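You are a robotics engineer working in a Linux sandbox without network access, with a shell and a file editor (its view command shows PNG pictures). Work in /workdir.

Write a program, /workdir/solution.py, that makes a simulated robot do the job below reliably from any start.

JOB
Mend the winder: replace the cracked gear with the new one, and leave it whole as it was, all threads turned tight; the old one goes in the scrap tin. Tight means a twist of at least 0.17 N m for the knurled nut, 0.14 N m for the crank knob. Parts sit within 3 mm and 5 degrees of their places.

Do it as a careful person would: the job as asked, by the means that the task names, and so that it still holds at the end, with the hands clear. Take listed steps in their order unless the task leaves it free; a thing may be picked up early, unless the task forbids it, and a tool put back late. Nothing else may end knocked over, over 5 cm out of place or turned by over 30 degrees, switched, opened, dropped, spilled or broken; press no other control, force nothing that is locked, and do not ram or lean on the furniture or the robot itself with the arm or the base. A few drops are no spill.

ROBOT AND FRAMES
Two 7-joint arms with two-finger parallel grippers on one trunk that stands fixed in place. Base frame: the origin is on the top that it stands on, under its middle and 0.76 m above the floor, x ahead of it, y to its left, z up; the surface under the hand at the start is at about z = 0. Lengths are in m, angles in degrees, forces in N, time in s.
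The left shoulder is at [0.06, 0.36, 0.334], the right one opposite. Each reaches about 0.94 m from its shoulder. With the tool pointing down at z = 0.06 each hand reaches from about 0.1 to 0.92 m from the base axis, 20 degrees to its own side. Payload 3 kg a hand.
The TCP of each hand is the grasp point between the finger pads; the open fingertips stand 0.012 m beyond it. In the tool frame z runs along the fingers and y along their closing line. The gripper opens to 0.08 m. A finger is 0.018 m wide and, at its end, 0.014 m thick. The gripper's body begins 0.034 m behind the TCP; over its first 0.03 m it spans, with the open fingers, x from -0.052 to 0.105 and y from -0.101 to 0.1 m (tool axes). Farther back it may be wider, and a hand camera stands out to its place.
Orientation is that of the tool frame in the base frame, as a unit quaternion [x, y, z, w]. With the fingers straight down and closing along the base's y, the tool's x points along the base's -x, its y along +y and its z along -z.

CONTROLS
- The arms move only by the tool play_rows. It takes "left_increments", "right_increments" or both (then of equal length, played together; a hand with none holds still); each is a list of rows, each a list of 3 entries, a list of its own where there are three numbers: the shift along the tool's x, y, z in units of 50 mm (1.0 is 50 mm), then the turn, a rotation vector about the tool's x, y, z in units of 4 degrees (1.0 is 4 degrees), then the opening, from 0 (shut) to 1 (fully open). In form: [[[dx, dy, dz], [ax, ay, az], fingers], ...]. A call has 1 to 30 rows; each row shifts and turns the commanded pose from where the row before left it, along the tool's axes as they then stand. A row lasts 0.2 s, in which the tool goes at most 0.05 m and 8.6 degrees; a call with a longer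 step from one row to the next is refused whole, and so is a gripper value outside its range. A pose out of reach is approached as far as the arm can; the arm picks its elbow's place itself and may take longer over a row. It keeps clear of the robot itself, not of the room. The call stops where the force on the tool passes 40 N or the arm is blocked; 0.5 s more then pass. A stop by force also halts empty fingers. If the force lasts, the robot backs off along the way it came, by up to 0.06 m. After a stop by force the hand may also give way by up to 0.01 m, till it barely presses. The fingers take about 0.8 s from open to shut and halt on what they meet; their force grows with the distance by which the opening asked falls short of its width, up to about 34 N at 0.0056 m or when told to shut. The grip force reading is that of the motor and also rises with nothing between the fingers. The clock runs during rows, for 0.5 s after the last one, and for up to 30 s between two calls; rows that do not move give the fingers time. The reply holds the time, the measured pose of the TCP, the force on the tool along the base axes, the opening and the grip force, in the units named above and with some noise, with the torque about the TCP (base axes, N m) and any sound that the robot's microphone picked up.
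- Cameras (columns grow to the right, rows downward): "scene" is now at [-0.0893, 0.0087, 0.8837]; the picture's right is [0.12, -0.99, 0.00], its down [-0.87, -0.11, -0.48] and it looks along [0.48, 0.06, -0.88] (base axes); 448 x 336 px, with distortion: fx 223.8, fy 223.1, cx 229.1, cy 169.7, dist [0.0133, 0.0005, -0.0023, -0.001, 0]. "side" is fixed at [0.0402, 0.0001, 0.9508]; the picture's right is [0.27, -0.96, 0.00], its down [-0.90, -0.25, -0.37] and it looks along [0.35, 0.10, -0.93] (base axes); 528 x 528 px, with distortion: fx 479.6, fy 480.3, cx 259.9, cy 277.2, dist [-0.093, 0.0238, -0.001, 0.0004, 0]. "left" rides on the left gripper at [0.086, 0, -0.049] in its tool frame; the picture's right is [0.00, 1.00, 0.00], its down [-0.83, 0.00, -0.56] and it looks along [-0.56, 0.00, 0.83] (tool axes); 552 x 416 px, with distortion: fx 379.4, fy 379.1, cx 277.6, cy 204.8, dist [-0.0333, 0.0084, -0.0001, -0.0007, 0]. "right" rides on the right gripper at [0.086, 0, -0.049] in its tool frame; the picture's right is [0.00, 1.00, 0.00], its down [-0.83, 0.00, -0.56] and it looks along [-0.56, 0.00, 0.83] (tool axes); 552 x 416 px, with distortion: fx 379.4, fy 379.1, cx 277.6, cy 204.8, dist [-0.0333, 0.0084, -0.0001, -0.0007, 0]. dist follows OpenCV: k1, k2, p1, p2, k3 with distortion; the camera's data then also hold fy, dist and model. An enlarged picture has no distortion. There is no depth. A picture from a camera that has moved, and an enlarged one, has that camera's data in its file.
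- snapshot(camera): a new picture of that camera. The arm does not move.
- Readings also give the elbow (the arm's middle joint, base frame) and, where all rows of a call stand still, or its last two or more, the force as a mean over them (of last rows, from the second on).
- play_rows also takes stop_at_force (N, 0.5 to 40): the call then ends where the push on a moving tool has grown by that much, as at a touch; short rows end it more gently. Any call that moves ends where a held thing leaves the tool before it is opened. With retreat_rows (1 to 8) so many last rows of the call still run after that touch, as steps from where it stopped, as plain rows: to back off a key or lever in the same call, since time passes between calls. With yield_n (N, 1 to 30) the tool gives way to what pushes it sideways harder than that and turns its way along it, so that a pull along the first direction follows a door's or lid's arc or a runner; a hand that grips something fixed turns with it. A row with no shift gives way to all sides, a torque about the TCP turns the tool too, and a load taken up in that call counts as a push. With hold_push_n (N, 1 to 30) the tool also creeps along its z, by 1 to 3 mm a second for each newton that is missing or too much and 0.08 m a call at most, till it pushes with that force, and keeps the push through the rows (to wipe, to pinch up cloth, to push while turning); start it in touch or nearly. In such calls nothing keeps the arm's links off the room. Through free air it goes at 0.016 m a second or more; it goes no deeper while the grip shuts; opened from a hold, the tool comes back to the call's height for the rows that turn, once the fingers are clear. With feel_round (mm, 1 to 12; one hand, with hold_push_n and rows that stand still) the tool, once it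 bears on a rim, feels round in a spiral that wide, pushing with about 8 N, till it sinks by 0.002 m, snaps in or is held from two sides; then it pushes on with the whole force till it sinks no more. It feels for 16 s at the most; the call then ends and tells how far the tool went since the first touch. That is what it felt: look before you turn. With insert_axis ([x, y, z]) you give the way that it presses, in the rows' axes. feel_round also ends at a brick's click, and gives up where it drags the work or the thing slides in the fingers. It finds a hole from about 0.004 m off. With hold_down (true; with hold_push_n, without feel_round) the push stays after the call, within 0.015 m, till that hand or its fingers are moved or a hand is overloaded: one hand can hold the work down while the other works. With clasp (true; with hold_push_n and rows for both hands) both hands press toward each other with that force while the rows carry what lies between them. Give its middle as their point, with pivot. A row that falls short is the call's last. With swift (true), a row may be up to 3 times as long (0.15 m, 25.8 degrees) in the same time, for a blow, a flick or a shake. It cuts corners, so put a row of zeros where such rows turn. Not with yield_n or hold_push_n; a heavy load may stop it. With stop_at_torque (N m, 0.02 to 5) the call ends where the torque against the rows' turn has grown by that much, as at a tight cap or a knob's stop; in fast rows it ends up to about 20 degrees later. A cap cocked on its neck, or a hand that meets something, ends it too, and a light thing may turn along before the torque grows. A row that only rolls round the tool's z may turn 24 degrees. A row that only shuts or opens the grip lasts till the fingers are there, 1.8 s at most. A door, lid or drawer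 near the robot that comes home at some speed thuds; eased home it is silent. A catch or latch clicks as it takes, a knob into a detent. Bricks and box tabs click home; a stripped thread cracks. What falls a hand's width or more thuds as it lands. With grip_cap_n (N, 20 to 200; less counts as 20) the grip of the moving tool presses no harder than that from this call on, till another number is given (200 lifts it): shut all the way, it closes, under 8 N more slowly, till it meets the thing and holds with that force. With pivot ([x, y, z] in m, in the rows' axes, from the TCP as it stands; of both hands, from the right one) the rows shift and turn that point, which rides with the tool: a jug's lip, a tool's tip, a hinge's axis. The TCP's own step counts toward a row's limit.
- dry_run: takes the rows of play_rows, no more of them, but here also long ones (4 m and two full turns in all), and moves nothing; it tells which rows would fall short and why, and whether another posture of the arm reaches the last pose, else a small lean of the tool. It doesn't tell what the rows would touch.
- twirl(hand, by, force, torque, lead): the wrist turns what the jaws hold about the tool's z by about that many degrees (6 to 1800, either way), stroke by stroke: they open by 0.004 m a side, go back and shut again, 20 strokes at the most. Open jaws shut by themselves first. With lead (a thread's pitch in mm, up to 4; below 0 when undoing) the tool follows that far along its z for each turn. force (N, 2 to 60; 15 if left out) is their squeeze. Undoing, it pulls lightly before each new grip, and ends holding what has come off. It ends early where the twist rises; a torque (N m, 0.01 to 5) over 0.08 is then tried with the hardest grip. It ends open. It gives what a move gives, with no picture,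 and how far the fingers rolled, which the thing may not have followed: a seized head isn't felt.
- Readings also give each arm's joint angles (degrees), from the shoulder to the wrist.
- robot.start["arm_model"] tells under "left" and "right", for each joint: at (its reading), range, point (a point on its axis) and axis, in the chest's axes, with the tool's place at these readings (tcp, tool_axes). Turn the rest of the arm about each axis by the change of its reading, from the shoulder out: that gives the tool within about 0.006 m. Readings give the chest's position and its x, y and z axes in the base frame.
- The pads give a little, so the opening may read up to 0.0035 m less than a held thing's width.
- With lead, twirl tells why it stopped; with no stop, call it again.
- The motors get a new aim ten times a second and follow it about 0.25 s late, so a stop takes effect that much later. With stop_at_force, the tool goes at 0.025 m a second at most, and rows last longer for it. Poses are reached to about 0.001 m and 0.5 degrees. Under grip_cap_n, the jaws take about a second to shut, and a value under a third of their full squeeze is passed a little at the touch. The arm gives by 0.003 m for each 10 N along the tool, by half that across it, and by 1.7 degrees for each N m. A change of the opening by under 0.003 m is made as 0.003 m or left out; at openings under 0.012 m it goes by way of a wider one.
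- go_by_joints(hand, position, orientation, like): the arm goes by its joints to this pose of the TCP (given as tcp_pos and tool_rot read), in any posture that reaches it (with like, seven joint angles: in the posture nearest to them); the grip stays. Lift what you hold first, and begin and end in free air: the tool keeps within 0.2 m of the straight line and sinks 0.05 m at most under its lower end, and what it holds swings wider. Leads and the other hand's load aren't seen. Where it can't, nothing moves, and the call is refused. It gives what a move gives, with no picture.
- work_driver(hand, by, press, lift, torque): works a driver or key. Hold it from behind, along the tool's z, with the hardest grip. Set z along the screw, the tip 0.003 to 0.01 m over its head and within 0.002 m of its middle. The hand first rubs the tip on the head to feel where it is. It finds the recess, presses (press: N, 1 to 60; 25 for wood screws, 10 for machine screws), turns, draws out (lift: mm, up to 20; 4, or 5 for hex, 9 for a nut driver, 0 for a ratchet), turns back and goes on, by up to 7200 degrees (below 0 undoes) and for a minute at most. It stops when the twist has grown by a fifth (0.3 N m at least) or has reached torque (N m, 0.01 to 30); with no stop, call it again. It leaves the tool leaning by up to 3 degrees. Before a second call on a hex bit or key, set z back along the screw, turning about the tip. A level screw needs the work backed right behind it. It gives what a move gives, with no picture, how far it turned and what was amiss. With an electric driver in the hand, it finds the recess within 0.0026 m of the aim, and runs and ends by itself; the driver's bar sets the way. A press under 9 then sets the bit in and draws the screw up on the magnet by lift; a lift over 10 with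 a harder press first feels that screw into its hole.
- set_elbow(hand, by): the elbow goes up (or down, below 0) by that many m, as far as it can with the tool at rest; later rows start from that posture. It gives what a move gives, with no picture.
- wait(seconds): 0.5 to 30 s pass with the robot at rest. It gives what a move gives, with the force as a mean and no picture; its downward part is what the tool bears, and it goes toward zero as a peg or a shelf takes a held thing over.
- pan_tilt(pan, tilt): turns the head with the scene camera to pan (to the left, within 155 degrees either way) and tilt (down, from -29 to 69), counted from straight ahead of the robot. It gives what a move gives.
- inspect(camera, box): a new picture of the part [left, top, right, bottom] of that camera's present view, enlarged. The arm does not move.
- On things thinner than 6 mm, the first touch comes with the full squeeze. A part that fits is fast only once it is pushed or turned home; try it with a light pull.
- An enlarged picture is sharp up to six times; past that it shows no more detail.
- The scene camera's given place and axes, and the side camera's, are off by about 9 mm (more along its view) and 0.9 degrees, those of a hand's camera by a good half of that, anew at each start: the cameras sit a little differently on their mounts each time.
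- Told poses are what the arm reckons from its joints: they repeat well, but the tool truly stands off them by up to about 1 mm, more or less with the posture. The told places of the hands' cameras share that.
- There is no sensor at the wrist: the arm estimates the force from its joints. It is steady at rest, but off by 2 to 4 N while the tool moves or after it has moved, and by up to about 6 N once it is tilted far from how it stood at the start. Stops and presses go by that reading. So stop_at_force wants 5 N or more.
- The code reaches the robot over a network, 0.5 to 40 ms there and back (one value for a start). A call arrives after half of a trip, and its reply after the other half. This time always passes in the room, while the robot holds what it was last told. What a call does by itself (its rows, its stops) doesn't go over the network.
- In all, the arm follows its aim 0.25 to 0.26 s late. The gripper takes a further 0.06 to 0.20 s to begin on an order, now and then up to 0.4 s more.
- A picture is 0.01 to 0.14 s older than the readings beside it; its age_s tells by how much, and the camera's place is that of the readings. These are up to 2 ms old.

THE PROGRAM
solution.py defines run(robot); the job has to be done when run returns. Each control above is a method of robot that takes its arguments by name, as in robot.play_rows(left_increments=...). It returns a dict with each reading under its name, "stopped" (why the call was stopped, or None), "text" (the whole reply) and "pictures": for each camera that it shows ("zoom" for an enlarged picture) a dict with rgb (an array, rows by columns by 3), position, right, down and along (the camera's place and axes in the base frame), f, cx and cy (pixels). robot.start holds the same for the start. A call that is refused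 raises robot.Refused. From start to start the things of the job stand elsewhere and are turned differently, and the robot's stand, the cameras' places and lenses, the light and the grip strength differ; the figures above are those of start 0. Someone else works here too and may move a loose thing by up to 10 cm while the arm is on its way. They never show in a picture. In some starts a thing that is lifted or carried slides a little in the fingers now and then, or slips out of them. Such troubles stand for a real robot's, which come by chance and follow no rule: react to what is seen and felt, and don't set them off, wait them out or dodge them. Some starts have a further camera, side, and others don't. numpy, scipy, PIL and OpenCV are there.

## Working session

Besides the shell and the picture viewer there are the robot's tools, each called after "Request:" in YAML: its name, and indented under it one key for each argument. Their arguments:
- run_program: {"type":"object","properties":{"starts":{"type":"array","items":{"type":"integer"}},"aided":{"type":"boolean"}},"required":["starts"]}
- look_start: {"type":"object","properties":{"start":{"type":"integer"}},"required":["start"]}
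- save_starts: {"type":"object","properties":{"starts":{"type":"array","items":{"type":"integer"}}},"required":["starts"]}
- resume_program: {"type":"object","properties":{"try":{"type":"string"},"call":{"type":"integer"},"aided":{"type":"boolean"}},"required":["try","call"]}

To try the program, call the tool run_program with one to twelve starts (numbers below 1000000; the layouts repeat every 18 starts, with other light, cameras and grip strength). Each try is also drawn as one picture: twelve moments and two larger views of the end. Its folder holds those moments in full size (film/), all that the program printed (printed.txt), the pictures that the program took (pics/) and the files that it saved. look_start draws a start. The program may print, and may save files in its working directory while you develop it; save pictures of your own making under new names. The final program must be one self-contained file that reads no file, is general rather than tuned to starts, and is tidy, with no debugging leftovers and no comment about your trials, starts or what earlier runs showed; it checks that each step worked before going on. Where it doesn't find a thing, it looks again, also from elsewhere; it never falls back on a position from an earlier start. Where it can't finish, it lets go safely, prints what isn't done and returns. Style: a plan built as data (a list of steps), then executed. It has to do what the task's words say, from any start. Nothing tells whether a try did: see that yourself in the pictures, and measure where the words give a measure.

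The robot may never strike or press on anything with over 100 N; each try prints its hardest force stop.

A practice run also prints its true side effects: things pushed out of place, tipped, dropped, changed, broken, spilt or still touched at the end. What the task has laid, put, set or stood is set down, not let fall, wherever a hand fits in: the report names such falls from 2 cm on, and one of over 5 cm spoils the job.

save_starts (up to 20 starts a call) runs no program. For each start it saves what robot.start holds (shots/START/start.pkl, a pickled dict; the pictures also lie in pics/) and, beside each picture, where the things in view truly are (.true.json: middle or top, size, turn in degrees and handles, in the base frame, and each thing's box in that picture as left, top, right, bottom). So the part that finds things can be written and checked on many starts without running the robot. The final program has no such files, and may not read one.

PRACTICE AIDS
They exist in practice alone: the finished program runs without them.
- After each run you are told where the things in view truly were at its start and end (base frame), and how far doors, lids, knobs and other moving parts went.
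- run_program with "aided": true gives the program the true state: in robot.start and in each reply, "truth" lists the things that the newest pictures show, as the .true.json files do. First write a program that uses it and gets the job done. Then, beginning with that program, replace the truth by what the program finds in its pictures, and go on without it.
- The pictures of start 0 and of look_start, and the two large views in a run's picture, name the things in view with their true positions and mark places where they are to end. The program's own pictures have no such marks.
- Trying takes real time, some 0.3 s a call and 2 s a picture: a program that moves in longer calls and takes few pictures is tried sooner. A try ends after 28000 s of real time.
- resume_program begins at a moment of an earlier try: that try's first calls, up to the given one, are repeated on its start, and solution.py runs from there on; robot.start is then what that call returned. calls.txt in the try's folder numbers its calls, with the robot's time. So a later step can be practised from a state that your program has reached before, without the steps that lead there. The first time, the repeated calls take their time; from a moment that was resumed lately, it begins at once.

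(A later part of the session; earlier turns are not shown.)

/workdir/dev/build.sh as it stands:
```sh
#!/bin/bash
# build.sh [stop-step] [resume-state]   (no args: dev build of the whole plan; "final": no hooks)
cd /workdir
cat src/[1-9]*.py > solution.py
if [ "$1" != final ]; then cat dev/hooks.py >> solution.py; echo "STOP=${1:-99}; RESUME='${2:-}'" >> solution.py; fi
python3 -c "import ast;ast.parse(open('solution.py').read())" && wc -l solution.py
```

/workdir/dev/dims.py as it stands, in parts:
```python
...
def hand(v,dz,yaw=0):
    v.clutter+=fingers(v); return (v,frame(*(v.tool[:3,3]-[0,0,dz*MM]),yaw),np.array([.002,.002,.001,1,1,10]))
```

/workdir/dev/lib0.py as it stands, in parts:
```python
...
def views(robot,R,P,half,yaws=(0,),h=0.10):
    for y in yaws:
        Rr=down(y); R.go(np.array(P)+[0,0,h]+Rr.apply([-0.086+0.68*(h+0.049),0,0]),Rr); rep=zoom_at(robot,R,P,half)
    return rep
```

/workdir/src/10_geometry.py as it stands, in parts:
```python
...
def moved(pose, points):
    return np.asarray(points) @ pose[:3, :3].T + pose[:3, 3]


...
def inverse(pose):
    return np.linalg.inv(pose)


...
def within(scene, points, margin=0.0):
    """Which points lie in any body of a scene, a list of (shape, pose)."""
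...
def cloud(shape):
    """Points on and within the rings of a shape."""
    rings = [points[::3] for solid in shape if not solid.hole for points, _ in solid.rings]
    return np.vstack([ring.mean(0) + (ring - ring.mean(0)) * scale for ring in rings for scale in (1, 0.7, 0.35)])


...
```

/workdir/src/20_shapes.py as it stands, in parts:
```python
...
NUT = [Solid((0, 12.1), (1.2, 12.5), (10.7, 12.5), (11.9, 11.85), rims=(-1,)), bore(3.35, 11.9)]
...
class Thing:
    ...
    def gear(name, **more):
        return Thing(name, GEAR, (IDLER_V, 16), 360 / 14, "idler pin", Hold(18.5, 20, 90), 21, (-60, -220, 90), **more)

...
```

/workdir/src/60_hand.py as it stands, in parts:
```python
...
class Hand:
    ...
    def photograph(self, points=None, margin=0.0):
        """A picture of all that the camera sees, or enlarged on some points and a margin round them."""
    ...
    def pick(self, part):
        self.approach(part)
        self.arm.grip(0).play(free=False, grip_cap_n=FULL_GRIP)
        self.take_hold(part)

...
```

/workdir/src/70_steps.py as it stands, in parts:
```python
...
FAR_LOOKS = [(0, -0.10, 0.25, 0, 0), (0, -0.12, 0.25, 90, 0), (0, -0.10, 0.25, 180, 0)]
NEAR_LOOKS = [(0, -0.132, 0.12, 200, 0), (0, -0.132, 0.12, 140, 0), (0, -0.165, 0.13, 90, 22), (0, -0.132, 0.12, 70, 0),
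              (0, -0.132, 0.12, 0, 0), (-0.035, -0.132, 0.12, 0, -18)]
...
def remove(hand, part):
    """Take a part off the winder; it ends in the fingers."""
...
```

```bash
cd /workdir && cat src/50_bench.py src/60_hand.py
```

```text
# ---------------------------------------------------------------- what is known of the bench

MAT_THICKNESS = 0.008


class Bench:
    """The things of the job with their poses as last seen, and the mat that they stand on."""

    def __init__(self):
        self.things = things_of_the_job()
        self.base = self.things["base"]
        self.mat = self.mat_half = None

    @property
    def floor(self):
        return self.base.pose[2, 3]

    def mounted(self):
        return [thing for thing in self.things.values() if thing.mounted]

    def scene(self, *without):
        return [(thing.shape, thing.pose) for thing in self.things.values()
                if thing.pose is not None and thing not in without]

    def relief(self, margin, floor=0.0, without=()):
        """The relief of all known things, and of what stands behind the mat."""
        backdrop = BACKDROP, self.mat @ frame(x=self.mat_half[0])
        return Relief([*self.scene(*without), backdrop], self.floor + floor, margin)

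    def assembly(self, origin, things=None):
        """The winder as one shape, in the frame of origin."""
        return [Placed(thing.shape, inverse(origin) @ thing.pose) for thing in things or self.mounted()]

    def set_winder(self, pose):
        for thing in self.mounted():
            thing.pose = pose @ frame(0, *np.array(thing.seat) * MM)

    def shift_winder(self, change):
        for thing in self.mounted():
            thing.pose = change @ thing.pose

    def seat_of(self, part):
        bearer = self.things[part.bearer]
        return bearer.pose @ frame(0, *(np.array(part.seat) - bearer.seat) * MM, part.turn)

    def on_mat(self, points, border=0.0):
        return (np.abs(moved(inverse(self.mat), points)[..., :2]) < self.mat_half - border).all()


# ---------------------------------------------------------------- seeing and handling

HOVER = 0.06        # the hand looks at a part from this far above its grasp
SLACK = 0.012       # and comes at it this much wider than the part
BORNE_OUT = 0.55    # the share of a shape's edges that has to show for the thing to count as seen


class Hand:
    """The right hand with its camera, and the part that it holds."""

    def __init__(self, robot, bench):
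        self.robot, self.bench, self.arm = robot, bench, Arm(robot, "right")
        self.camera = View(robot.start["pictures"]["right"], self.arm.tool)
        self.mount = np.zeros(6)
        self.held = self.in_hand = self.as_seen = None

    # seeing

    def photograph(self, points=None, margin=0.0):
        """A picture of all that the camera sees, or enlarged on some points and a margin round them."""
        tool, size = self.arm.tool, np.array(self.camera.rgb.shape[1::-1])
        middle, half = size / 2, size / 2
        if points is not None:
            camera = tool @ inverse(self.camera.tool) @ self.camera.mounted(self.mount)
            corners = (points[::5, None] + lattice([-margin, margin], [-margin, margin], [0])).reshape(-1, 3)
            pixels = np.clip(self.camera.pixels(corners, camera), 0, size)
            half = size * np.clip((np.ptp(pixels, axis=0) / size).max(), 1 / 6, 1) / 2
            middle = np.clip((pixels.min(0) + pixels.max(0)) / 2, half, size - half)
        box = [int(each) for each in np.r_[middle - half, middle + half]]
        picture = self.robot.inspect(camera="right", box=box)["pictures"]["zoom"]
        return View(picture, tool, self.mount, [(fingers(self.arm.reading("opening") + MM), tool)])

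    def examine(self, thing, reach=0.006):
        """Measure a thing's pose afresh, and the winder's if it sits on that; tells whether it is there."""
        bench = self.bench
        view = self.photograph(moved(thing.pose, cloud(thing.shape)), max(0.012, 0.03 - radius_of(thing.shape)))
        own = view.clutter
        if thing.mounted:
            view.clutter, whole = own + bench.scene(*bench.mounted()), bench.assembly(thing.pose)
            pose, support = refine([view], whole, capture(view, whole, thing.pose, reach),
                                   np.array([0.02, 0.02, 0.0001, 0.02, 0.02, 0.5]))
            if support < BORNE_OUT * 0.8:
                return False
            bench.shift_winder(pose @ inverse(thing.pose))
            reach = 0.002
        view.clutter = own + bench.scene(thing)
        if thing.mounted and thing.thread:
            pose = capture(view, thing.shape, bench.seat_of(thing) @ frame(z=0.005), 0.006, upright=True)
            pose, support = refine([view], thing.shape, pose, freedom_of(thing.shape, 0.00003, 0.01))
        else:
            turns = turns_within(thing.shape, min(thing.period / 2, 0.3 / radius_of(thing.shape)), 1.5 * MM)
            pose = capture(view, thing.shape, thing.pose, reach, turns)
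            pose, support = refine([view], thing.shape, pose, freedom_of(thing.shape, lean=0.05 if thing.mounted else 0.3))
        if support >= BORNE_OUT:
            thing.pose = frame(*place_of(pose), yaw_of(pose))
        return support >= BORNE_OUT

    def look_closely(self, thing):
        """Examine a loose thing from the first place above it that the arm reaches."""
        top = moved(thing.pose, cloud(thing.shape))[:, 2].max()
        for yaw, tilt in ((0, 0), (90, 0), (50, 15), (90, 20), (130, 15), (180, 0), (0, 20)):
            stance = np.r_[thing.pose[:2, 3], top + HOVER, yaw, tilt]
            if self.arm.reaches(*self.route(stance)):
                self.travel(stance)
                return self.examine(thing, 0.012)
        return False

    def search(self, thing):
        """Look all over the mat and round it for a loose thing."""
        bench = self.bench
        last = -bench.mat_half[1] if thing.pose is None else moved(inverse(bench.mat), place_of(thing.pose))[1]
        area = bench.mat @ frame(x=-0.05), bench.mat_half + [0.05, 0.1]
        thing.pose = None
        for yaw, ahead in ((90, 0.05), (0, 0.0), (180, 0.0)):
            for along in sorted(np.linspace(-0.7, 0.7, 4) * bench.mat_half[1], key=lambda each: abs(each - last)):
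                stance = np.r_[moved(bench.mat, (0.02, along - ahead, 0.23)), yaw + yaw_of(bench.mat), 20]
                if not self.arm.reaches(*self.route(stance)):
                    continue
                self.travel(stance, 0.08)
                for pose, support in scan(self.photograph(), thing, area, bench.scene())[:2]:
                    thing.pose = pose
                    if support > BORNE_OUT * 0.8 and self.look_closely(thing):
                        return
                    thing.pose = None
        raise Trouble(f"the {thing.name} is nowhere to be seen")

    # moving

    def body(self, opening):
        """Points on the hand and on what it holds, in the tool's frame."""
        points = cloud(HAND + fingers(opening))
        return np.vstack([points, moved(self.in_hand, cloud(self.held.shape))]) if self.held else points

    def route(self, goal):
        """The corners of the lowest clear way to a stance, or to as near above it as is safe."""
        relief, start = self.bench.relief(0.012, 0.03, [self.held]), self.arm.stance
        body = self.body(self.held.hold.width * MM if self.held else 0.08)

        def level(corners):
            path = [each for one, other in zip(corners, corners[1:])
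                    for each in between(at_height(one, 0), at_height(other, 0), 0.01, 6)]
            return max(relief.depth(moved(tool_at(each), body)) for each in [at_height(start, 0), *path])

        ways = [start, goal], [start, np.r_[start[:3], goal[3:]], goal], [start, np.r_[goal[:3], start[3:]], goal]
        height, corners = min(((level(way), way) for way in ways), key=lambda each: each[0] + 0.005 * len(each[1]))
        return [at_height(corner, max(corner[2], height)) for corner in corners]

    def travel(self, goal, opening=None):
        first, *others = self.route(goal)
        self.arm.move(first)
        self.arm.opening = opening or self.arm.opening
        for corner in others:
            self.arm.move(corner)
        self.arm.rest().play()

    def descend(self, stance, slow, force, beyond=0.0):
        """Go straight down to a stance or beyond, creeping from slow above it; tells how far above a touch came."""
        arm = self.arm
        arm.move(at_height(stance, arm.stance[2]))
        arm.move(at_height(stance, min(arm.stance[2], stance[2] + slow)), GENTLE).move(raised(stance, -beyond), CREEP)
        arm.play(stop_at_force=force)
        return arm.height - stance[2]

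    # taking

    def stance_round(self, part):
        """The stance in which to take a part: the best one that is clear of other things and in reach."""
        hold, point = part.hold, moved(part.pose, (0, 0, part.hold.height * MM))
        if part.mounted:
            return np.r_[point, hold.yaw + yaw_of(part.pose if hold.keyed else self.bench.base.pose), hold.tilt]
        first = hold.yaw + yaw_of(part.pose) if hold.keyed else part.spot[2] + yaw_of(self.bench.base.pose)
        turns = (0, 180) if hold.keyed else (0, -30, 30, -60, 60, -90, 90, -120, 120, -150, 150, 180)
        relief, body = self.bench.relief(0.003, without=[part]), self.body(hold.width * MM + SLACK)
        for tilt in (hold.tilt, hold.tilt + 12, hold.tilt + 20):
            for yaw in wrist_yaw(first + np.array(turns)):
                stance = np.r_[point, yaw, tilt]
                if (YAWS[0] <= yaw <= YAWS[1] and relief.depth(moved(tool_at(stance), body)) < 0
                        and self.arm.reaches(*self.route(raised(stance, HOVER)), stance)):
                    return stance
        raise Trouble(f"the hand cannot get at the {part.name}")

    def approach(self, part):
        """Look at a part and bring the open fingers round it."""
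        for _ in range(3):
            if part.pose is None:
                self.search(part)
            stance = self.stance_round(part)
            self.travel(raised(stance, HOVER), part.hold.width * MM + SLACK)
            if self.examine(part):
                nearer = self.stance_round(part)
                if np.abs(nearer - stance)[3:].max() < 5:
                    break
            elif part.mounted:
                raise Trouble(f"the {part.name} is not to be seen on the winder")
            else:
                self.search(part)
        else:
            raise Trouble(f"the {part.name} does not stay where it was seen")
        if self.descend(nearer, 0.004, 8) > 0.0015:
            raise Trouble(f"the fingers met something on their way to the {part.name}")
        return nearer

    def pinches(self, part):
        return abs(self.arm.reading("opening") - part.hold.width * MM) < 0.002

    def gauge(self, part, guess):
        """The pose of a part between the fingers, in the tool's frame."""
        pose = self.arm.tool @ guess
        view = self.photograph(moved(pose, cloud(part.shape)), 0.006)
        pose, support = refine([view], part.shape, capture(view, part.shape, pose, 0.006),
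                               freedom_of(part.shape, upright=0.003, lean=3), (2, 1.5, 1, 0.6, 0.4))
        return inverse(view.tool) @ pose, support

    def take_hold(self, part):
        """Note how a part sits in the shut fingers."""
        if not self.pinches(part):
            raise Trouble(f"the fingers did not shut on the {part.name}")
        in_hand = inverse(self.arm.tool) @ part.pose
        in_hand[1, 3] = 0
        self.as_seen = self.gauge(part, in_hand)[0]
        self.held, self.in_hand = part, in_hand @ frame(yaw=yaw_of(inverse(in_hand) @ self.as_seen))

    def slide(self):
        """Look how the held part sits by now; returns how far (m) and by what angle it has slid."""
        part = self.held
        if not self.pinches(part):
            raise Trouble(f"the {part.name} has slipped")
        seen, support = self.gauge(part, self.as_seen)
        shift, turn = map(np.linalg.norm, change_between(self.as_seen, seen))
        if shift > 0.0008 or turn > 1.5:
            self.in_hand, self.as_seen = self.in_hand @ inverse(self.as_seen) @ seen, seen
        return shift, turn

    def lift(self, part):
        """Draw the held part straight up, clear of what it sat on."""
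        clear = raised(self.arm.stance, part.entry * MM + 0.003 if part.mounted else 0.01)
        if self.arm.move(clear, GENTLE).play(stop_at_force=15):
            raise Trouble(f"the {part.name} did not come up freely")
        part.mounted = False

    def pick(self, part):
        self.approach(part)
        self.arm.grip(0).play(free=False, grip_cap_n=FULL_GRIP)
        self.take_hold(part)

    # putting down

    def stance_for(self, goal):
        return stance_of(goal @ inverse(self.in_hand))

    def facing(self, goal, yaw, period):
        """The goal, turned by whole periods so that the hand's yaw comes nearest to the one given."""
        return goal @ frame(yaw=period * round(wrapped(yaw - self.stance_for(goal)[3]) / period))

    def lower(self, goal, slow, play=0.0015):
        """Let the held part down on a goal until it bears; tells how far above that is."""
        for force in (6, 9):
            gap = self.descend(self.stance_for(goal), slow, force, 0.004)
            if not self.pinches(self.held):
                raise Trouble(f"the {self.held.name} has slipped")
            if gap < play:
                break
            self.arm.move(raised(self.arm.stance, 0.002)).play()
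        return gap

    def let_go(self, pose):
        part, self.held = self.held, None
        part.pose = pose
        self.arm.grip(part.hold.width * MM + SLACK).move(raised(self.arm.stance, HOVER)).rest().play()

    def free_spot(self, part):
        """The pose on the mat, nearest to the part's spot, that has room for it and for the hand."""
        bench, (across, along, yaw) = self.bench, part.spot
        relief, body = bench.relief(0.004, -0.002, [part]), self.body(part.hold.width * MM + SLACK)
        shifts = lattice(np.arange(-30, 31), np.arange(-60, 61)) * 0.008
        for shift in shifts[np.argsort(np.linalg.norm(shifts, axis=1), kind="stable")]:
            goal = bench.base.pose @ frame(*shift + np.array([across, along]) * MM)
            if not bench.on_mat(moved(goal, (0, 0, 0)), 0.025):
                continue
            goal = self.facing(goal, yaw + yaw_of(bench.base.pose), 1)
            stance = self.stance_for(goal)
            again = np.r_[stance[:4], part.hold.tilt]
            if (relief.depth(moved(tool_at(stance), body)) < 0
                    and self.arm.reaches(*self.route(stance), stance, again, raised(again, HOVER))):
                return goal
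        raise Trouble(f"there is no room for the {part.name}")

    def set_down(self, goal):
        """Carry the held part to a pose on the mat or in the tin, and leave it there."""
        part = self.held
        self.travel(self.stance_for(goal))
        self.slide()
        if self.lower(goal, 0.005, 0.003) > 0.003:
            raise Trouble(f"something lies where the {part.name} should go")
        part.mounted = False
        self.let_go(goal)
        if not self.examine(part):
            self.search(part)

    def park(self):
        self.set_down(self.free_spot(self.held))
```

```bash
cd /workdir && cat src/70_steps.py dev/hooks.py
```

```text
# ---------------------------------------------------------------- the steps

PITCH = 0.001
LEFT_HAND_AWAY = np.array([0.33, 0.60, 0.39, 0, 0])
# The calibration's stances, in the winder's frame: far ones first, then near the right nut.
FAR_LOOKS = [(0, -0.10, 0.25, 0, 0), (0, -0.12, 0.25, 90, 0), (0, -0.10, 0.25, 180, 0)]
NEAR_LOOKS = [(0, -0.132, 0.12, 200, 0), (0, -0.132, 0.12, 140, 0), (0, -0.165, 0.13, 90, 22), (0, -0.132, 0.12, 70, 0),
              (0, -0.132, 0.12, 0, 0), (-0.035, -0.132, 0.12, 0, -18)]


def clear_left_hand(hand):
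    arm = Arm(hand.robot, "left")
    arm.move(at_height(arm.stance, LEFT_HAND_AWAY[2])).move(LEFT_HAND_AWAY).play()


def scene_views(robot):
    yield View(robot.start["pictures"]["scene"])
    for pan in (0, 20, -20):
        robot.pan_tilt(pan=pan, tilt=60)
        yield View(robot.snapshot(camera="scene")["pictures"]["scene"])


def find_winder(hand):
    """Find the mat, and the winder on it, roughly with the head's camera."""
    bench, steps = hand.bench, np.linspace(-0.035, 0.035, 25)
    for view in scene_views(hand.robot):
        found = find_mat(view)
        if found:
            mat, bench.mat_half, island = found
            bench.set_winder(frame(z=MAT_THICKNESS) @ island)
            pose, merit = rank(view, view.edge_maps(1.0), bench.assembly(bench.base.pose), bench.base.pose,
                               lattice(steps, steps, [0]), lattice([0, 180], [-4, -2, 0, 2, 4]).sum(1))
            if merit > 0.3:
                bench.set_winder(pose)
                bench.mat = frame(z=MAT_THICKNESS) @ mat
                return
    raise Trouble("the winder is nowhere to be seen")


def calibrate_camera(hand):
    """Calibrate the hand camera's mount, and place the winder exactly, from views all round it."""
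    bench = hand.bench
    marks = [bench.things[name] for name in ("plate", "right nut", "left nut")]
    views = []
    for looks, reach in ((FAR_LOOKS, 0.02), (NEAR_LOOKS, 0.006)):
        for *point, yaw, tilt in looks:
            stance = np.r_[moved(bench.base.pose, point), yaw + yaw_of(bench.base.pose), tilt]
            if not hand.arm.reaches(*hand.route(stance)):
                continue
            hand.travel(stance)
            views.append(hand.photograph(*[moved(marks[1].pose, cloud(NUT)), 0.02] * (looks is NEAR_LOOKS)))
            if len(views) == 1:
                place_winder(bench, capture(views[0], bench.assembly(bench.base.pose), bench.base.pose, 0.045,
                                            np.arange(-5, 5.1)))
        for view in views:
            view.clutter[1:] = bench.scene(*marks)
        hand.mount, pose, support = calibrate(views, bench.assembly(bench.base.pose, marks), bench.base.pose, reach)
        place_winder(bench, pose)
    if len(views) < 6 or support < BORNE_OUT:
        raise Trouble("the camera could not be calibrated")


def place_winder(bench, pose):
    """Take a better pose of the winder, and with it of the mat that was seen round it."""
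    bench.mat = frame(*place_of(pose) - place_of(bench.base.pose)) @ bench.mat
    bench.set_winder(frame(*place_of(pose), yaw_of(pose)))


def find(hand, thing):
    hand.search(thing)


def room_to_turn(hand, part, stance):
    """The yaws between which the hand can turn a threaded part."""
    low, high = np.clip(np.array(part.thread.room) + yaw_of(hand.bench.base.pose), *YAWS)
    while high - low > 50:
        if not hand.arm.reaches(at_yaw(stance, low)):
            low += 15
        elif not hand.arm.reaches(at_yaw(stance, high)):
            high -= 15
        else:
            return low, high
    raise Trouble(f"the wrist has no room to turn the {part.name}")


def unscrew(hand, part):
    """Turn a part up its thread, stroke by stroke, until it follows a light pull; it ends in the fingers."""
    arm, stance = hand.arm, hand.approach(part)
    seat = hand.bench.seat_of(part)[2, 3] + part.hold.height * MM
    low, high = room_to_turn(hand, part, stance)
    while stance[2] < seat + part.entry * MM:
        arm.move(at_yaw(stance, low), turn=SPIN).grip(0)
        stance = raised(stance, PITCH * (high - low) / 360)
        arm.move(at_yaw(stance, high), turn=SPIN).play(free=False, grip_cap_n=FULL_GRIP)
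        if not hand.pinches(part):
            raise Trouble(f"the fingers have lost the {part.name}")
        if stance[2] > seat + 5 * PITCH:
            before = arm.height
            arm.move(raised(arm.stance, 0.0035)).rest().play(free=False)
            if arm.height - before > 0.0026:
                part.pose = frame(*stance_of(arm.tool)[:3] - UP * part.hold.height * MM)
                hand.take_hold(part)
                return
            arm.move(at_yaw(stance, high))
        arm.grip(part.hold.width * MM + 0.01)
    raise Trouble(f"the {part.name} does not come off its thread")


def remove(hand, part):
    """Take a part off the winder; it ends in the fingers."""
    if part.thread:
        unscrew(hand, part)
    else:
        hand.pick(part)
        part.turn = yaw_of(inverse(hand.bench.things[part.bearer].pose) @ part.pose)
    hand.lift(part)
    if part.thread:
        hand.arm.move(at_yaw(hand.arm.stance, part.hold.yaw + yaw_of(hand.bench.base.pose)), turn=SPIN).play()


def take_off(hand, part):
    if part.mounted:
        remove(hand, part)
        hand.park()
    elif part.pose is None:
        hand.search(part)


def lies_in(thing, tin):
    return thing.pose is not None and within([(tin.shape, tin.pose)], moved(thing.pose, [(0, 0, 0.005)]), -0.02 * 0)[0]


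def scrap(hand, gear, tin):
    if not lies_in(gear, tin):
        if not (tin.pose is not None and hand.look_closely(tin)):
            hand.search(tin)
        remove(hand, gear) if gear.mounted else hand.pick(gear)
        hand.bench.things["new gear"].turn = gear.turn
        hand.set_down(hand.facing(tin.pose @ frame(z=0.004), 90, 1))
    if not lies_in(gear, tin):
        raise Trouble("the cracked gear is not in the tin")


def is_seated(bench, part):
    shift, turn = change_between(bench.seat_of(part), part.pose)
    return part.mounted and np.linalg.norm(shift) < 0.0018 and abs(wrapped(turn[2], part.period)) < 4


def put_on(hand, part):
    """Set a part on its bearer; a threaded one is turned until its thread takes."""
    bench, arm = hand.bench, hand.arm
    if part.mounted:
        return
    bearer, yaw = bench.things[part.bearer], part.hold.yaw + yaw_of(bench.base.pose)
    hand.travel(np.r_[moved(bench.seat_of(part), (0, 0, part.hold.height * MM + HOVER)), yaw, part.hold.tilt], 0.08)
    if not hand.examine(bearer):
        raise Trouble(f"the {bearer.name} is not to be seen")
    hand.pick(part)
    hand.lift(part)
    if abs(arm.stance[4] - part.hold.tilt) > 3:
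        hand.park()
        hand.pick(part)
    goal = hand.facing(bench.seat_of(part), yaw, part.period)
    hand.travel(hand.stance_for(goal))
    shift, turn = hand.slide()
    if shift > 0.002 or turn > 3:
        raise Trouble(f"the {part.name} has slid in the fingers")
    if part.thread:
        low, high = room_to_turn(hand, part, arm.stance)
        hand.descend(raised(hand.stance_for(goal), part.entry * MM + 0.004), 0, 8)
        goal = hand.facing(goal, high, 1)
        arm.move(at_height(hand.stance_for(goal), arm.stance[2]), turn=SPIN).play()
        gap = hand.lower(goal, part.entry * MM + 0.002, part.entry * MM - 0.001)
        if gap > part.entry * MM - 0.001:
            raise Trouble(f"the {part.name} has missed its thread")
        arm.move(raised(at_yaw(arm.stance, low), -0.001 - PITCH * (high - low) / 360), turn=SPIN).play(free=False)
        arm.grip(part.hold.width * MM + 0.01).move(at_yaw(arm.stance, yaw), turn=SPIN)
    elif hand.lower(goal, part.entry * MM + 0.002) > 0.0015:
        raise Trouble(f"the {part.name} does not go down on the {bearer.name}")
    part.mounted = True
    hand.let_go(goal)
    if not (hand.examine(part) and (part.thread or is_seated(bench, part))):
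        raise Trouble(f"the {part.name} is not seen in its place")


def felt_twist(hand, part, start, end, squeeze):
    """One stroke from start to end; returns the twist that the part resists with, as it goes when let go."""
    arm = hand.arm
    arm.move(start, turn=SPIN).grip(0).move(end, turn=SPIN).rest(3).play(free=False, grip_cap_n=squeeze)
    held = arm.reading("moment")[2]
    arm.grip(part.hold.width * MM + 0.01).rest(3).play(free=False)
    return held - arm.reading("moment")[2]


def screw_home(hand, part):
    """Run a part down its thread with a light grip, then tighten it in short strokes, measuring the twist."""
    arm, stance = hand.arm, hand.approach(part)
    seat = hand.bench.seat_of(part)[2, 3] + part.hold.height * MM
    low, high = room_to_turn(hand, part, stance)

    def run_down(stance, press):
        lower = at_height(stance, max(stance[2] - PITCH * (high - low) / 360, seat))
        arm.move(at_yaw(stance, high), turn=SPIN).grip(0).move(raised(at_yaw(lower, low), -press), turn=SPIN)
        arm.grip(part.hold.width * MM + 0.01).play(free=False, grip_cap_n=LIGHT_GRIP)
        return lower

    while stance[2] > seat:
        stance = run_down(stance, 0.0007 if stance[2] > seat + 0.002 else 0)
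    stance = at_height(stance, seat)
    for count in range(20):
        start = low + 10 + count * 7 % 40
        twist = felt_twist(hand, part, at_yaw(stance, start), at_yaw(stance, start - 6), FULL_GRIP)
        if twist > part.thread.twist + 0.06:
            break
        if twist < 0.08:
            run_down(stance, 0)
    else:
        raise Trouble(f"the {part.name} does not come tight")
    back = at_yaw(stance, part.hold.yaw + yaw_of(hand.bench.base.pose))
    arm.move(back, turn=SPIN).play()
    arm.move(raised(back, HOVER)).rest().play()
    if not (hand.examine(part) and is_seated(hand.bench, part)):
        raise Trouble(f"the {part.name} is tight, but not down on its seat")
    print(f"the {part.name} holds a twist of {twist:.2f} N m")


def withdraw(hand):
    hand.travel(at_height(hand.arm.stance, 0.26), 0.08)


PLAN = [
    (find_winder,),
    (clear_left_hand,),
    (calibrate_camera,),
    (find, "tin"),
    (find, "new gear"),
    (take_off, "cone"),
    (take_off, "knob"),
    (take_off, "crank"),
    (take_off, "right nut"),
    (take_off, "left nut"),
    (take_off, "plate"),
    (scrap, "cracked gear", "tin"),
    (put_on, "new gear"),
    (put_on, "plate"),
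    (put_on, "left nut"),
    (screw_home, "left nut"),
    (put_on, "right nut"),
    (screw_home, "right nut"),
    (put_on, "crank"),
    (put_on, "knob"),
    (screw_home, "knob"),
    (put_on, "cone"),
    (withdraw,),
]
ATTEMPTS = 3


def describe(step):
    return " ".join([step[0].__name__.replace("_", " "), *step[1:2]])


def recover(hand):
    """After a trouble: leave the hand empty and clear of the work."""
    arm, part = hand.arm, hand.held
    arm.rows = []
    if part and not hand.pinches(part):
        part.mounted, part.pose, hand.held = False, arm.tool @ hand.in_hand, None
    if hand.held:
        hand.lift(part)
        hand.park()
    else:
        arm.grip(arm.reading("opening") + 0.008).move(raised(arm.stance, HOVER), GENTLE).play(stop_at_force=15)


def attempt(hand, step):
    """Carry out a step, recovering from its troubles; tells whether it got done."""
    for count in range(ATTEMPTS):
        try:
            if count:
                recover(hand)
            step[0](hand, *[hand.bench.things[name] for name in step[1:]])
            return True
        except (Trouble, hand.robot.Refused) as trouble:
            print(f"{describe(step)}: {trouble}")
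    return False


def run(robot):
    hand = Hand(robot, Bench())
    for number, step in enumerate(PLAN):
        if not attempt(hand, step):
            print("not done:", ", ".join(map(describe, PLAN[number:])))
            return
    print("the winder is mended")


# ================================================================ dev hooks
import time as _time, pickle as _pickle, os as _os, sys as _sys
np.set_printoptions(suppress=True, linewidth=200, precision=2)
_T0=_time.time(); _S={'n':0,'t':0,'truth':{},'calls':0}
def _log(*a): print('[%4.0f %4.0f c%d]'%(_time.time()-_T0,_S['t'],_S['calls']),*a,flush=True)
def _show(T): return '%s y%.1f l%.1f'%(np.round(T[:3,3]*1000,1),yaw_of(T),lean_of(T))
def _st(s): return str(np.round(s*[1e3,1e3,1e3,1,1],1))
class _Robot:
    def __init__(s,r): s.r=r; s.start=r.start; s.Refused=r.Refused
    def __getattr__(s,k):
        f=getattr(s.r,k)
        def g(**kw):
            rep=f(**kw); _S['calls']+=1; _S['t']=rep.get('time',_S['t'])
            if rep.get('truth'): _S['truth']=rep['truth']
            if k=='dry_run':
                if 'every row' not in rep['text']: _log('  dry:',rep['text'][:160].replace('\n',' '))
            elif k!='inspect':
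                ks=[l[:200] for l in rep['text'].split('\n') if l and not l.startswith(('left_','right_','chest','head','time','right joints','left joints'))]
                if ks: _log('  TXT',ks)
            return rep
        return g
_play=Arm.play
def _p(self,free=True,**o):
    want=self.stance.copy(); n=len(self.rows)
    try: return _play(self,free,**o)
    finally:
        m=stance_of(self.tool); _log('  play',n,o if o else '','at',_st(m),'e',_st(m-want),'F',self.reading('contact_force'),'Mz',self.reading('moment')[2],'op',self.reading('opening'),self.reading('grip_force'))
Arm.play=_p
_refine=refine; _LAST=[]
def refine(views,shape,pose,freedom,*a):
    r=_refine(views,shape,pose,freedom,*a); _LAST.append((views[0],shape,pose,r)); del _LAST[:-3]; return r
def _save(tag,items):
    _S['n']+=1; v=items[-1][0]; name='%03d_%s'%(_S['n'],tag.replace(' ','_'))
    im=(255*(v.rgb[:,:,::-1]/255)**0.7).astype(np.uint8).copy()
    for j,(v_,shape,_,r) in enumerate(items):
        pts,_w=v_.edges(shape,r[0],500)
        for p in v.pixels(moved(r[0],pts)): cv2.circle(im,(int(p[0]*8),int(p[1]*8)),6,(0,255,0) if j==len(items)-1 else (255,0,255),-1,cv2.LINE_AA,3)
    cv2.putText(im,name+' '+' '.join('%.2f'%i[3][1] for i in items),(3,16),0,0.55,(0,255,255),1); cv2.imwrite(name+'.jpg',im)
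    _pickle.dump(dict(rgb=v.rgb.astype(np.uint8),focal=v.focal,centre=v.centre,lens=v.lens,told=v.told,tool=v.tool,pose=v.pose,fits=[(i[2],i[3]) for i in items],truth=_S['truth'],state=_state(_S['hand'])),open(name+'.pkl','wb'))
    return name
def _true(thing):
    key={'right nut':'knurled nut','left nut':'knurled nut','knob':'crank knob','plate':'bridge plate','cone':'winding cone','tin':'scrap tin'}.get(thing.name,thing.name)
    c=[t for t in _S['truth'] if t['name']==key]
    if not c or thing.pose is None: return ''
    t=min(c,key=lambda t:np.linalg.norm(np.array(t.get('centre',t.get('top')))[:2]-thing.pose[:2,3]))
    return 'TRUE %s y%s t%s %s'%(t.get('centre',t.get('top')),t.get('yaw'),t.get('tilt'),t.get('foot_top_z'))
_ex=Hand.examine
def _e(self,thing,*a,**k):
    del _LAST[:]; before=thing.pose; b0=self.bench.base.pose; t=_time.time(); ok=_ex(self,thing,*a,**k)
    name=_save(thing.name,list(_LAST)[-2:]); d=inverse(before)@thing.pose
    _log(name,'OK' if ok else 'NOT SEEN','sup',[round(float(i[3][1]),2) for i in _LAST],_show(thing.pose),'d',_show(d),'base d',_show(inverse(b0)@self.bench.base.pose)[:-5],_true(thing),'%.1fs'%(_time.time()-t))
    return ok
Hand.examine=_e
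_ga=Hand.gauge
def _g(self,part,guess,*a,**k):
    del _LAST[:]; r=_ga(self,part,guess,*a,**k); name=_save('hand '+part.name,list(_LAST)[-1:]); s,t=change_between(guess,r[0])
    _log(name,'sup %.2f'%r[1],'shift',s*1e3,'turn',t,_true(part)); return r
Hand.gauge=_g
_scan=scan
def scan(view,thing,*a):
    t=_time.time(); r=_scan(view,thing,*a); name=_save('scan '+thing.name,[(view,thing.shape,f[0],f) for f in r[2::-1]]) if r else ''
    _log(name,[(_show(p)[:-5],round(float(s),2)) for p,s in r],'%.1fs'%(_time.time()-t)); return r
_cal=calibrate
def calibrate(views,shape,pose,reach):
    t=_time.time(); r=_cal(views,shape,pose,reach); _log('calib',len(views),r[0]*[1e3,1e3,1e3,1,1,1],_show(r[1]),'sup %.2f'%r[2],'%.1fs'%(_time.time()-t))
    if len(views)>4:
        for v in views:
            f=_refine([v],shape,r[1],np.array([.02,.02,.0001,.02,.02,.5])); _log('   ',_save('cal',[(v,shape,r[1],(r[1],f[1]))]),_show(inverse(r[1])@f[0]),'%.2f'%f[1])
    return r
_ft=felt_twist
def felt_twist(*a):
    r=_ft(*a); _log('TWIST %.2f'%r); return r
def _state(hand):
    b=hand.bench
    return dict(things={n:{k:v for k,v in vars(t).items() if k in('pose','mounted','turn')} for n,t in b.things.items()},mat=b.mat,mat_half=b.mat_half,mount=hand.mount,held=hand.held.name if hand.held else None,in_hand=hand.in_hand,as_seen=hand.as_seen,stance=hand.arm.stance,aim=hand.arm.aim,opening=hand.arm.opening,calls=_S['calls'])
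_attempt=attempt
def attempt(hand,step):
    _S['hand']=hand; k=PLAN.index(step)
    _pickle.dump(dict(_state(hand),camera=hand.camera),open('state_%02d.pkl'%k,'wb')) if False else _pickle.dump(dict(_state(hand),camera=vars(hand.camera)),open('state_%02d.pkl'%k,'wb'))
    _log('=== STEP',k,describe(step)); return _attempt(hand,step)
_run=run
def run(robot):
    robot=_Robot(robot)
    if RESUME:
        s=_pickle.load(open(RESUME,'rb')); k=int(RESUME[-6:-4]); _S['calls']=s['calls']
        cam=View.__new__(View); vars(cam).update(s['camera']); hand=Hand.__new__(Hand)
        hand.robot,hand.bench,hand.arm,hand.camera=robot,Bench(),Arm(robot,'right'),cam
        hand.mount,hand.held,hand.in_hand,hand.as_seen=s['mount'],None,None,None
        for n,d in s['things'].items(): vars(hand.bench.things[n]).update(d)
        hand.bench.mat,hand.bench.mat_half=s['mat'],s['mat_half']; hand.arm.opening=s['opening']
        for step in PLAN[k:STOP]:
            if not attempt(hand,step): break
        return
    del PLAN[STOP:]
    _run(robot)
```

```bash
cd /workdir && ls runs | tail -8 && cut -c1-230 runs/016_start0/printed.txt | head -90
```

```text
011_start0
012_start0
012_start11
012_start5
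013_start7
014_start7
016_start0
016_start7
[   0    0 c0] === STEP 0 find winder
[   1    0 c0] === STEP 1 clear left hand
[   4    4 c1]   play 13  at [329.8 600.2 389.6  -0.   -0.1] e [-0.2  0.2 -0.4 -0.  -0.1] F [-1.3 -0.2 -0.4] Mz -0.29 op 0.08 0.1
[   4    4 c1] === STEP 2 calibrate camera
[   7    7 c3]   play 15  at [339.1  72.4 295.2   0.   -0.1] e [-0.6  0.3  0.2  0.  -0.1] F [-1.1  0.1  0.8] Mz 0.03 op 0.08 0.1
[  11   11 c6]   play 14  at [349.1  61.2 257.7  90.2   0.2] e [ 0.4  0.1 -0.3  0.2  0.2] F [-0.2  1.4  2. ] Mz -0.06 op 0.08 0.0
[  14   15 c9]   play 14  at [348.7  81.  257.9 180.2  -0. ] e [ 0.  -0.1 -0.1  0.2 -0. ] F [-0.3  0.4  1.6] Mz 0.02 op 0.08 0.1
[  17   15 c10] calib 3 [-4.48 -1.85  2.86  0.21 -0.54 -0.49] [353.8 179.1   8.3] y0.4 l0.1 sup 0.93 1.9s
[  19   19 c12]   play 8  at [354.7  47.  128.7 200.   -0.1] e [-0.1 -0.1  0.4 -0.4 -0.1] F [-1.2 -0.2  1.7] Mz 0.29 op 0.08 0.2
[  22   21 c15]   play 10  at [355.   46.9 128.5 140.3  -0.4] e [ 0.2 -0.2  0.2 -0.2 -0.4] F [0.  1.1 0.9] Mz 0.01 op 0.08 0.1
[  25   24 c18]   play 10  at [354.5  14.6 138.1  90.8  22.3] e [-0.6  0.5 -0.2  0.4  0.3] F [-0.6  0.5  1. ] Mz 0.07 op 0.08 0.1
[  27   26 c21]   play 6  at [354.9  47.3 128.5  70.4  -0. ] e [ 0.1  0.2  0.2 -0.1 -0. ] F [-1.5 -0.3  0.8] Mz 0.01 op 0.08 0.1
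[  30   29 c24]   play 12  at [354.9  47.1 128.4   0.5  -0. ] e [ 0.1 -0.   0.1  0.  -0. ] F [-1.3 -0.2  1.6] Mz 0.11 op 0.08 0.1
[  32   30 c27]   play 5  at [319.7  46.6 128.    0.3 -17.8] e [-0.1 -0.2 -0.2 -0.2  0.2] F [-0.9  0.8  2. ] Mz -0.02 op 0.08 0.0
[  38   30 c28] calib 9 [-3.91 -0.82  2.94  0.21 -0.63  0.22] [355.1 179.1   8.2] y-0.2 l0.1 sup 0.97 5.0s
[  38   30 c28]     001_cal [-0.2 -0.2 -0. ] y-0.0 l0.0 0.94
[  39   30 c28]     002_cal [ 0.1 -0.2  0. ] y-0.1 l0.0 0.94
[  39   30 c28]     003_cal [-0.  -0.1 -0. ] y-0.1 l0.0 0.94
[  39   30 c28]     004_cal [ 0.4 -0.1 -0.1] y-0.2 l0.0 0.99
[  39   30 c28]     005_cal [ 0.2  0.2 -0.1] y-0.1 l0.0 0.99
[  40   30 c28]     006_cal [ 0.1  0.  -0. ] y-0.1 l0.0 0.98
[  40   30 c28]     007_cal [ 0.1 -0.1 -0. ] y-0.0 l0.0 0.98
[  40   30 c28]     008_cal [ 0.1 -0.  -0.1] y-0.0 l0.0 0.99
[  40   30 c28]     009_cal [ 0.2  0.1 -0. ] y-0.0 l0.0 1.00
[  40   30 c28] === STEP 3 find tin
[  47   41 c30]   play 15  at [ 393.1 -118.7  238.2   89.9   20. ] e [ 0.7 -0.5  0.  -0.1 -0. ] F [-0.5  0.1  0.1] Mz 0.04 op 0.08 0.1
[  51   41 c31] 010_scan_tin [('[445.7 -96.    7.6] y-0.0', 0.88), ('[ 345.6 -125.3    8.1] y-0.2', 0.69), ('[ 167.4 -211.2    8.2] y-0.3', 0.61), ('[475.9   9.5   8.1] y-0.3', 0.61), ('[ 445.5 -125.6    7.6] y-0.3', 0.6)] 2.8s
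[  56   47 c33]   play 15  at [445.4 -96.1  88.5  -0.   -0.2] e [-0.3 -0.1  0.6 -0.  -0.2] F [-2.1  0.1  1.6] Mz 0.03 op 0.08 0.2
[  57   47 c34] 011_tin OK sup [0.74] [445.  -95.5   8.2] y-0.3 l0.0 d [-0.8  0.5  0.7] y-0.2 l0.0 base d [-0.  0.  0.] y0.0 TRUE [0.445, -0.095, 0.012] y-90.0 tNone None 1.1s
[  57   47 c34] === STEP 4 find new gear
[  60   52 c36]   play 15  at [ 393.2 -118.1  238.3   90.    19.9] e [ 0.8  0.2  0.1 -0.  -0.1] F [-0.2 -0.3  1. ] Mz 0.0 op 0.08 0.1
[  66   52 c37] 012_scan_new_gear [('[295.2 -70.7   8.4] y-0.2', 0.91), ('[295.2 -70.7   8.4] y-0.2', 0.91), ('[304.4 -93.1   8.2] y2.3', 0.57), ('[286.4 -92.9   8.3] y-3.7', 0.57), ('[238.3 118.4   8.2] y-8.2', 0.55)] 5.2s
[  73   60 c39]   play 15  at [294.6 -70.7  89.2   0.    0.1] e [-0.6 -0.   0.3  0.   0.1] F [-0.5  1.5  2.7] Mz 0.13 op 0.08 0.0
[  74   60 c40] 013_new_gear OK sup [0.95] [294.7 -70.7   8.5] y-0.2 l0.0 d [-0.5 -0.   0.1] y-0.0 l0.0 base d [-0.  0.  0.] y0.0 TRUE [0.295, -0.07, 0.018] y-90.0 t0 [0.008, 0.029] 1.2s
[  74   60 c40] === STEP 5 take off cone
[  78   66 c41]   play 19  at [354.7 242.1 187.    0.1  -0. ] e [-0.6 -1.  -0.9  0.3 -0. ] F [-0.5 -0.5  1.4] Mz 0.12 op 0.047 0.0
[  79   66 c42] 014_cone OK sup [0.81, 0.96] [354.8 243.3  57.5] y-0.3 l0.0 d [-0.5  0.1  0.5] y-0.1 l0.0 base d [-0.6  0.1  0.2] y-0.1 TRUE [0.355, 0.244, 0.105] y-90.0 t0 [0.057, 0.152] 1.6s
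[  83   70 c43]   play 16 {'stop_at_force': 8} at [353.6 243.5 128.8  -0.5   0. ] e [-1.2  0.3  0.3 -0.2  0. ] F [ 0.  -0.1  1.3] Mz 0.11 op 0.047 0.1
[  87   72 c44]   play 1 {'grip_cap_n': 200} at [354.  242.7 128.   -0.5   0. ] e [-0.8 -0.5 -0.5 -0.2  0. ] F [-0.3  0.1  2.2] Mz -0.03 op 0.0354 33.7
[  88   72 c45] 015_hand_cone sup 1.00 shift [-0.14 -0.67  0.89] turn [ 0.33 -0.03 -0.  ] TRUE [0.355, 0.243, 0.105] y-90.0 t0 [0.057, 0.152]
[  93   73 c46]   play 4 {'stop_at_force': 15} at [354.7 242.4 144.3  -0.5   0. ] e [-0.1 -0.8 -0.2 -0.2  0. ] F [-0.5  0.   0.2] Mz 0.06 op 0.0354 33.8
[  96   75 c48]   play 8  at [483.4 268.3 151.1  -0.3   0.1] e [-0.7 -0.2 -0.7  0.1  0.1] F [0.3 1.2 1.7] Mz -0.07 op 0.0354 33.8
[  97   75 c49] 016_hand_cone sup 0.99 shift [0.04 0.06 0.24] turn [ 0.05  0.16 -0.  ] TRUE [0.485, 0.268, 0.128] y-90.0 t0 [0.08, 0.175]
[ 105   80 c50]   TXT ["stopped in row 20 (right hand): the force on the tool changed by as much as was asked; the commanded pose now lies on the row's line, as far along as the tool got"]
[ 105   80 c50]   play 20 {'stop_at_force': 6} at [484.6 269.5  78.8  -0.3   0.1] e [0.5 1.  3.9 0.1 0.1] F [-1.1  1.1  2.5] Mz 0.05 op 0.0354 33.9
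[ 108   82 c51]   play 5  at [483.9 268.8 139.   -0.3   0.1] e [-0.7 -0.7  0.2  0.   0. ] F [-0.4  0.4  1.9] Mz -0.04 op 0.0476 0.1
[ 109   82 c52] 017_cone OK sup [0.93] [485.7 268.6   8.8] y-0.3 l0.0 d [ 0.8 -0.1  0.5] y0.0 l0.0 base d [0. 0. 0.] y0.0 TRUE [0.486, 0.269, 0.056] y-90.0 t0 [0.008, 0.103] 0.9s
the winder is mended
```

```bash
cd /workdir && python3 - <<'E'
import re
p='src/70_steps.py'; s=open(p).read()
s=s.replace('''    return thing.pose is not None and within([(tin.shape, tin.pose)], moved(thing.pose, [(0, 0, 0.005)]), -0.02 * 0)[0]
''','''    return (thing.pose is not None and tin.pose is not None
            and np.abs((inverse(tin.pose) @ thing.pose)[:2, 3]).max() < 0.025)
''')
s=s.replace('''        remove(hand, gear) if gear.mounted else hand.pick(gear)
        hand.bench.things["new gear"].turn = gear.turn
''','''        if gear.mounted:
            remove(hand, gear)
            hand.bench.things["new gear"].turn = gear.turn
        else:
            hand.pick(gear)
''')
s=s.replace('''            views.append(hand.photograph(*[moved(marks[1].pose, cloud(NUT)), 0.02] * (looks is NEAR_LOOKS)))
''','''            views.append(hand.photograph(moved(marks[1].pose, cloud(NUT)), margin))
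''').replace("for looks, reach in ((FAR_LOOKS, 0.02), (NEAR_LOOKS, 0.006)):","for looks, margin, reach in ((FAR_LOOKS, 0.3, 0.02), (NEAR_LOOKS, 0.02, 0.006)):")
open(p,'w').write(s)
E
dev/build.sh
```

```text
1426 solution.py
```

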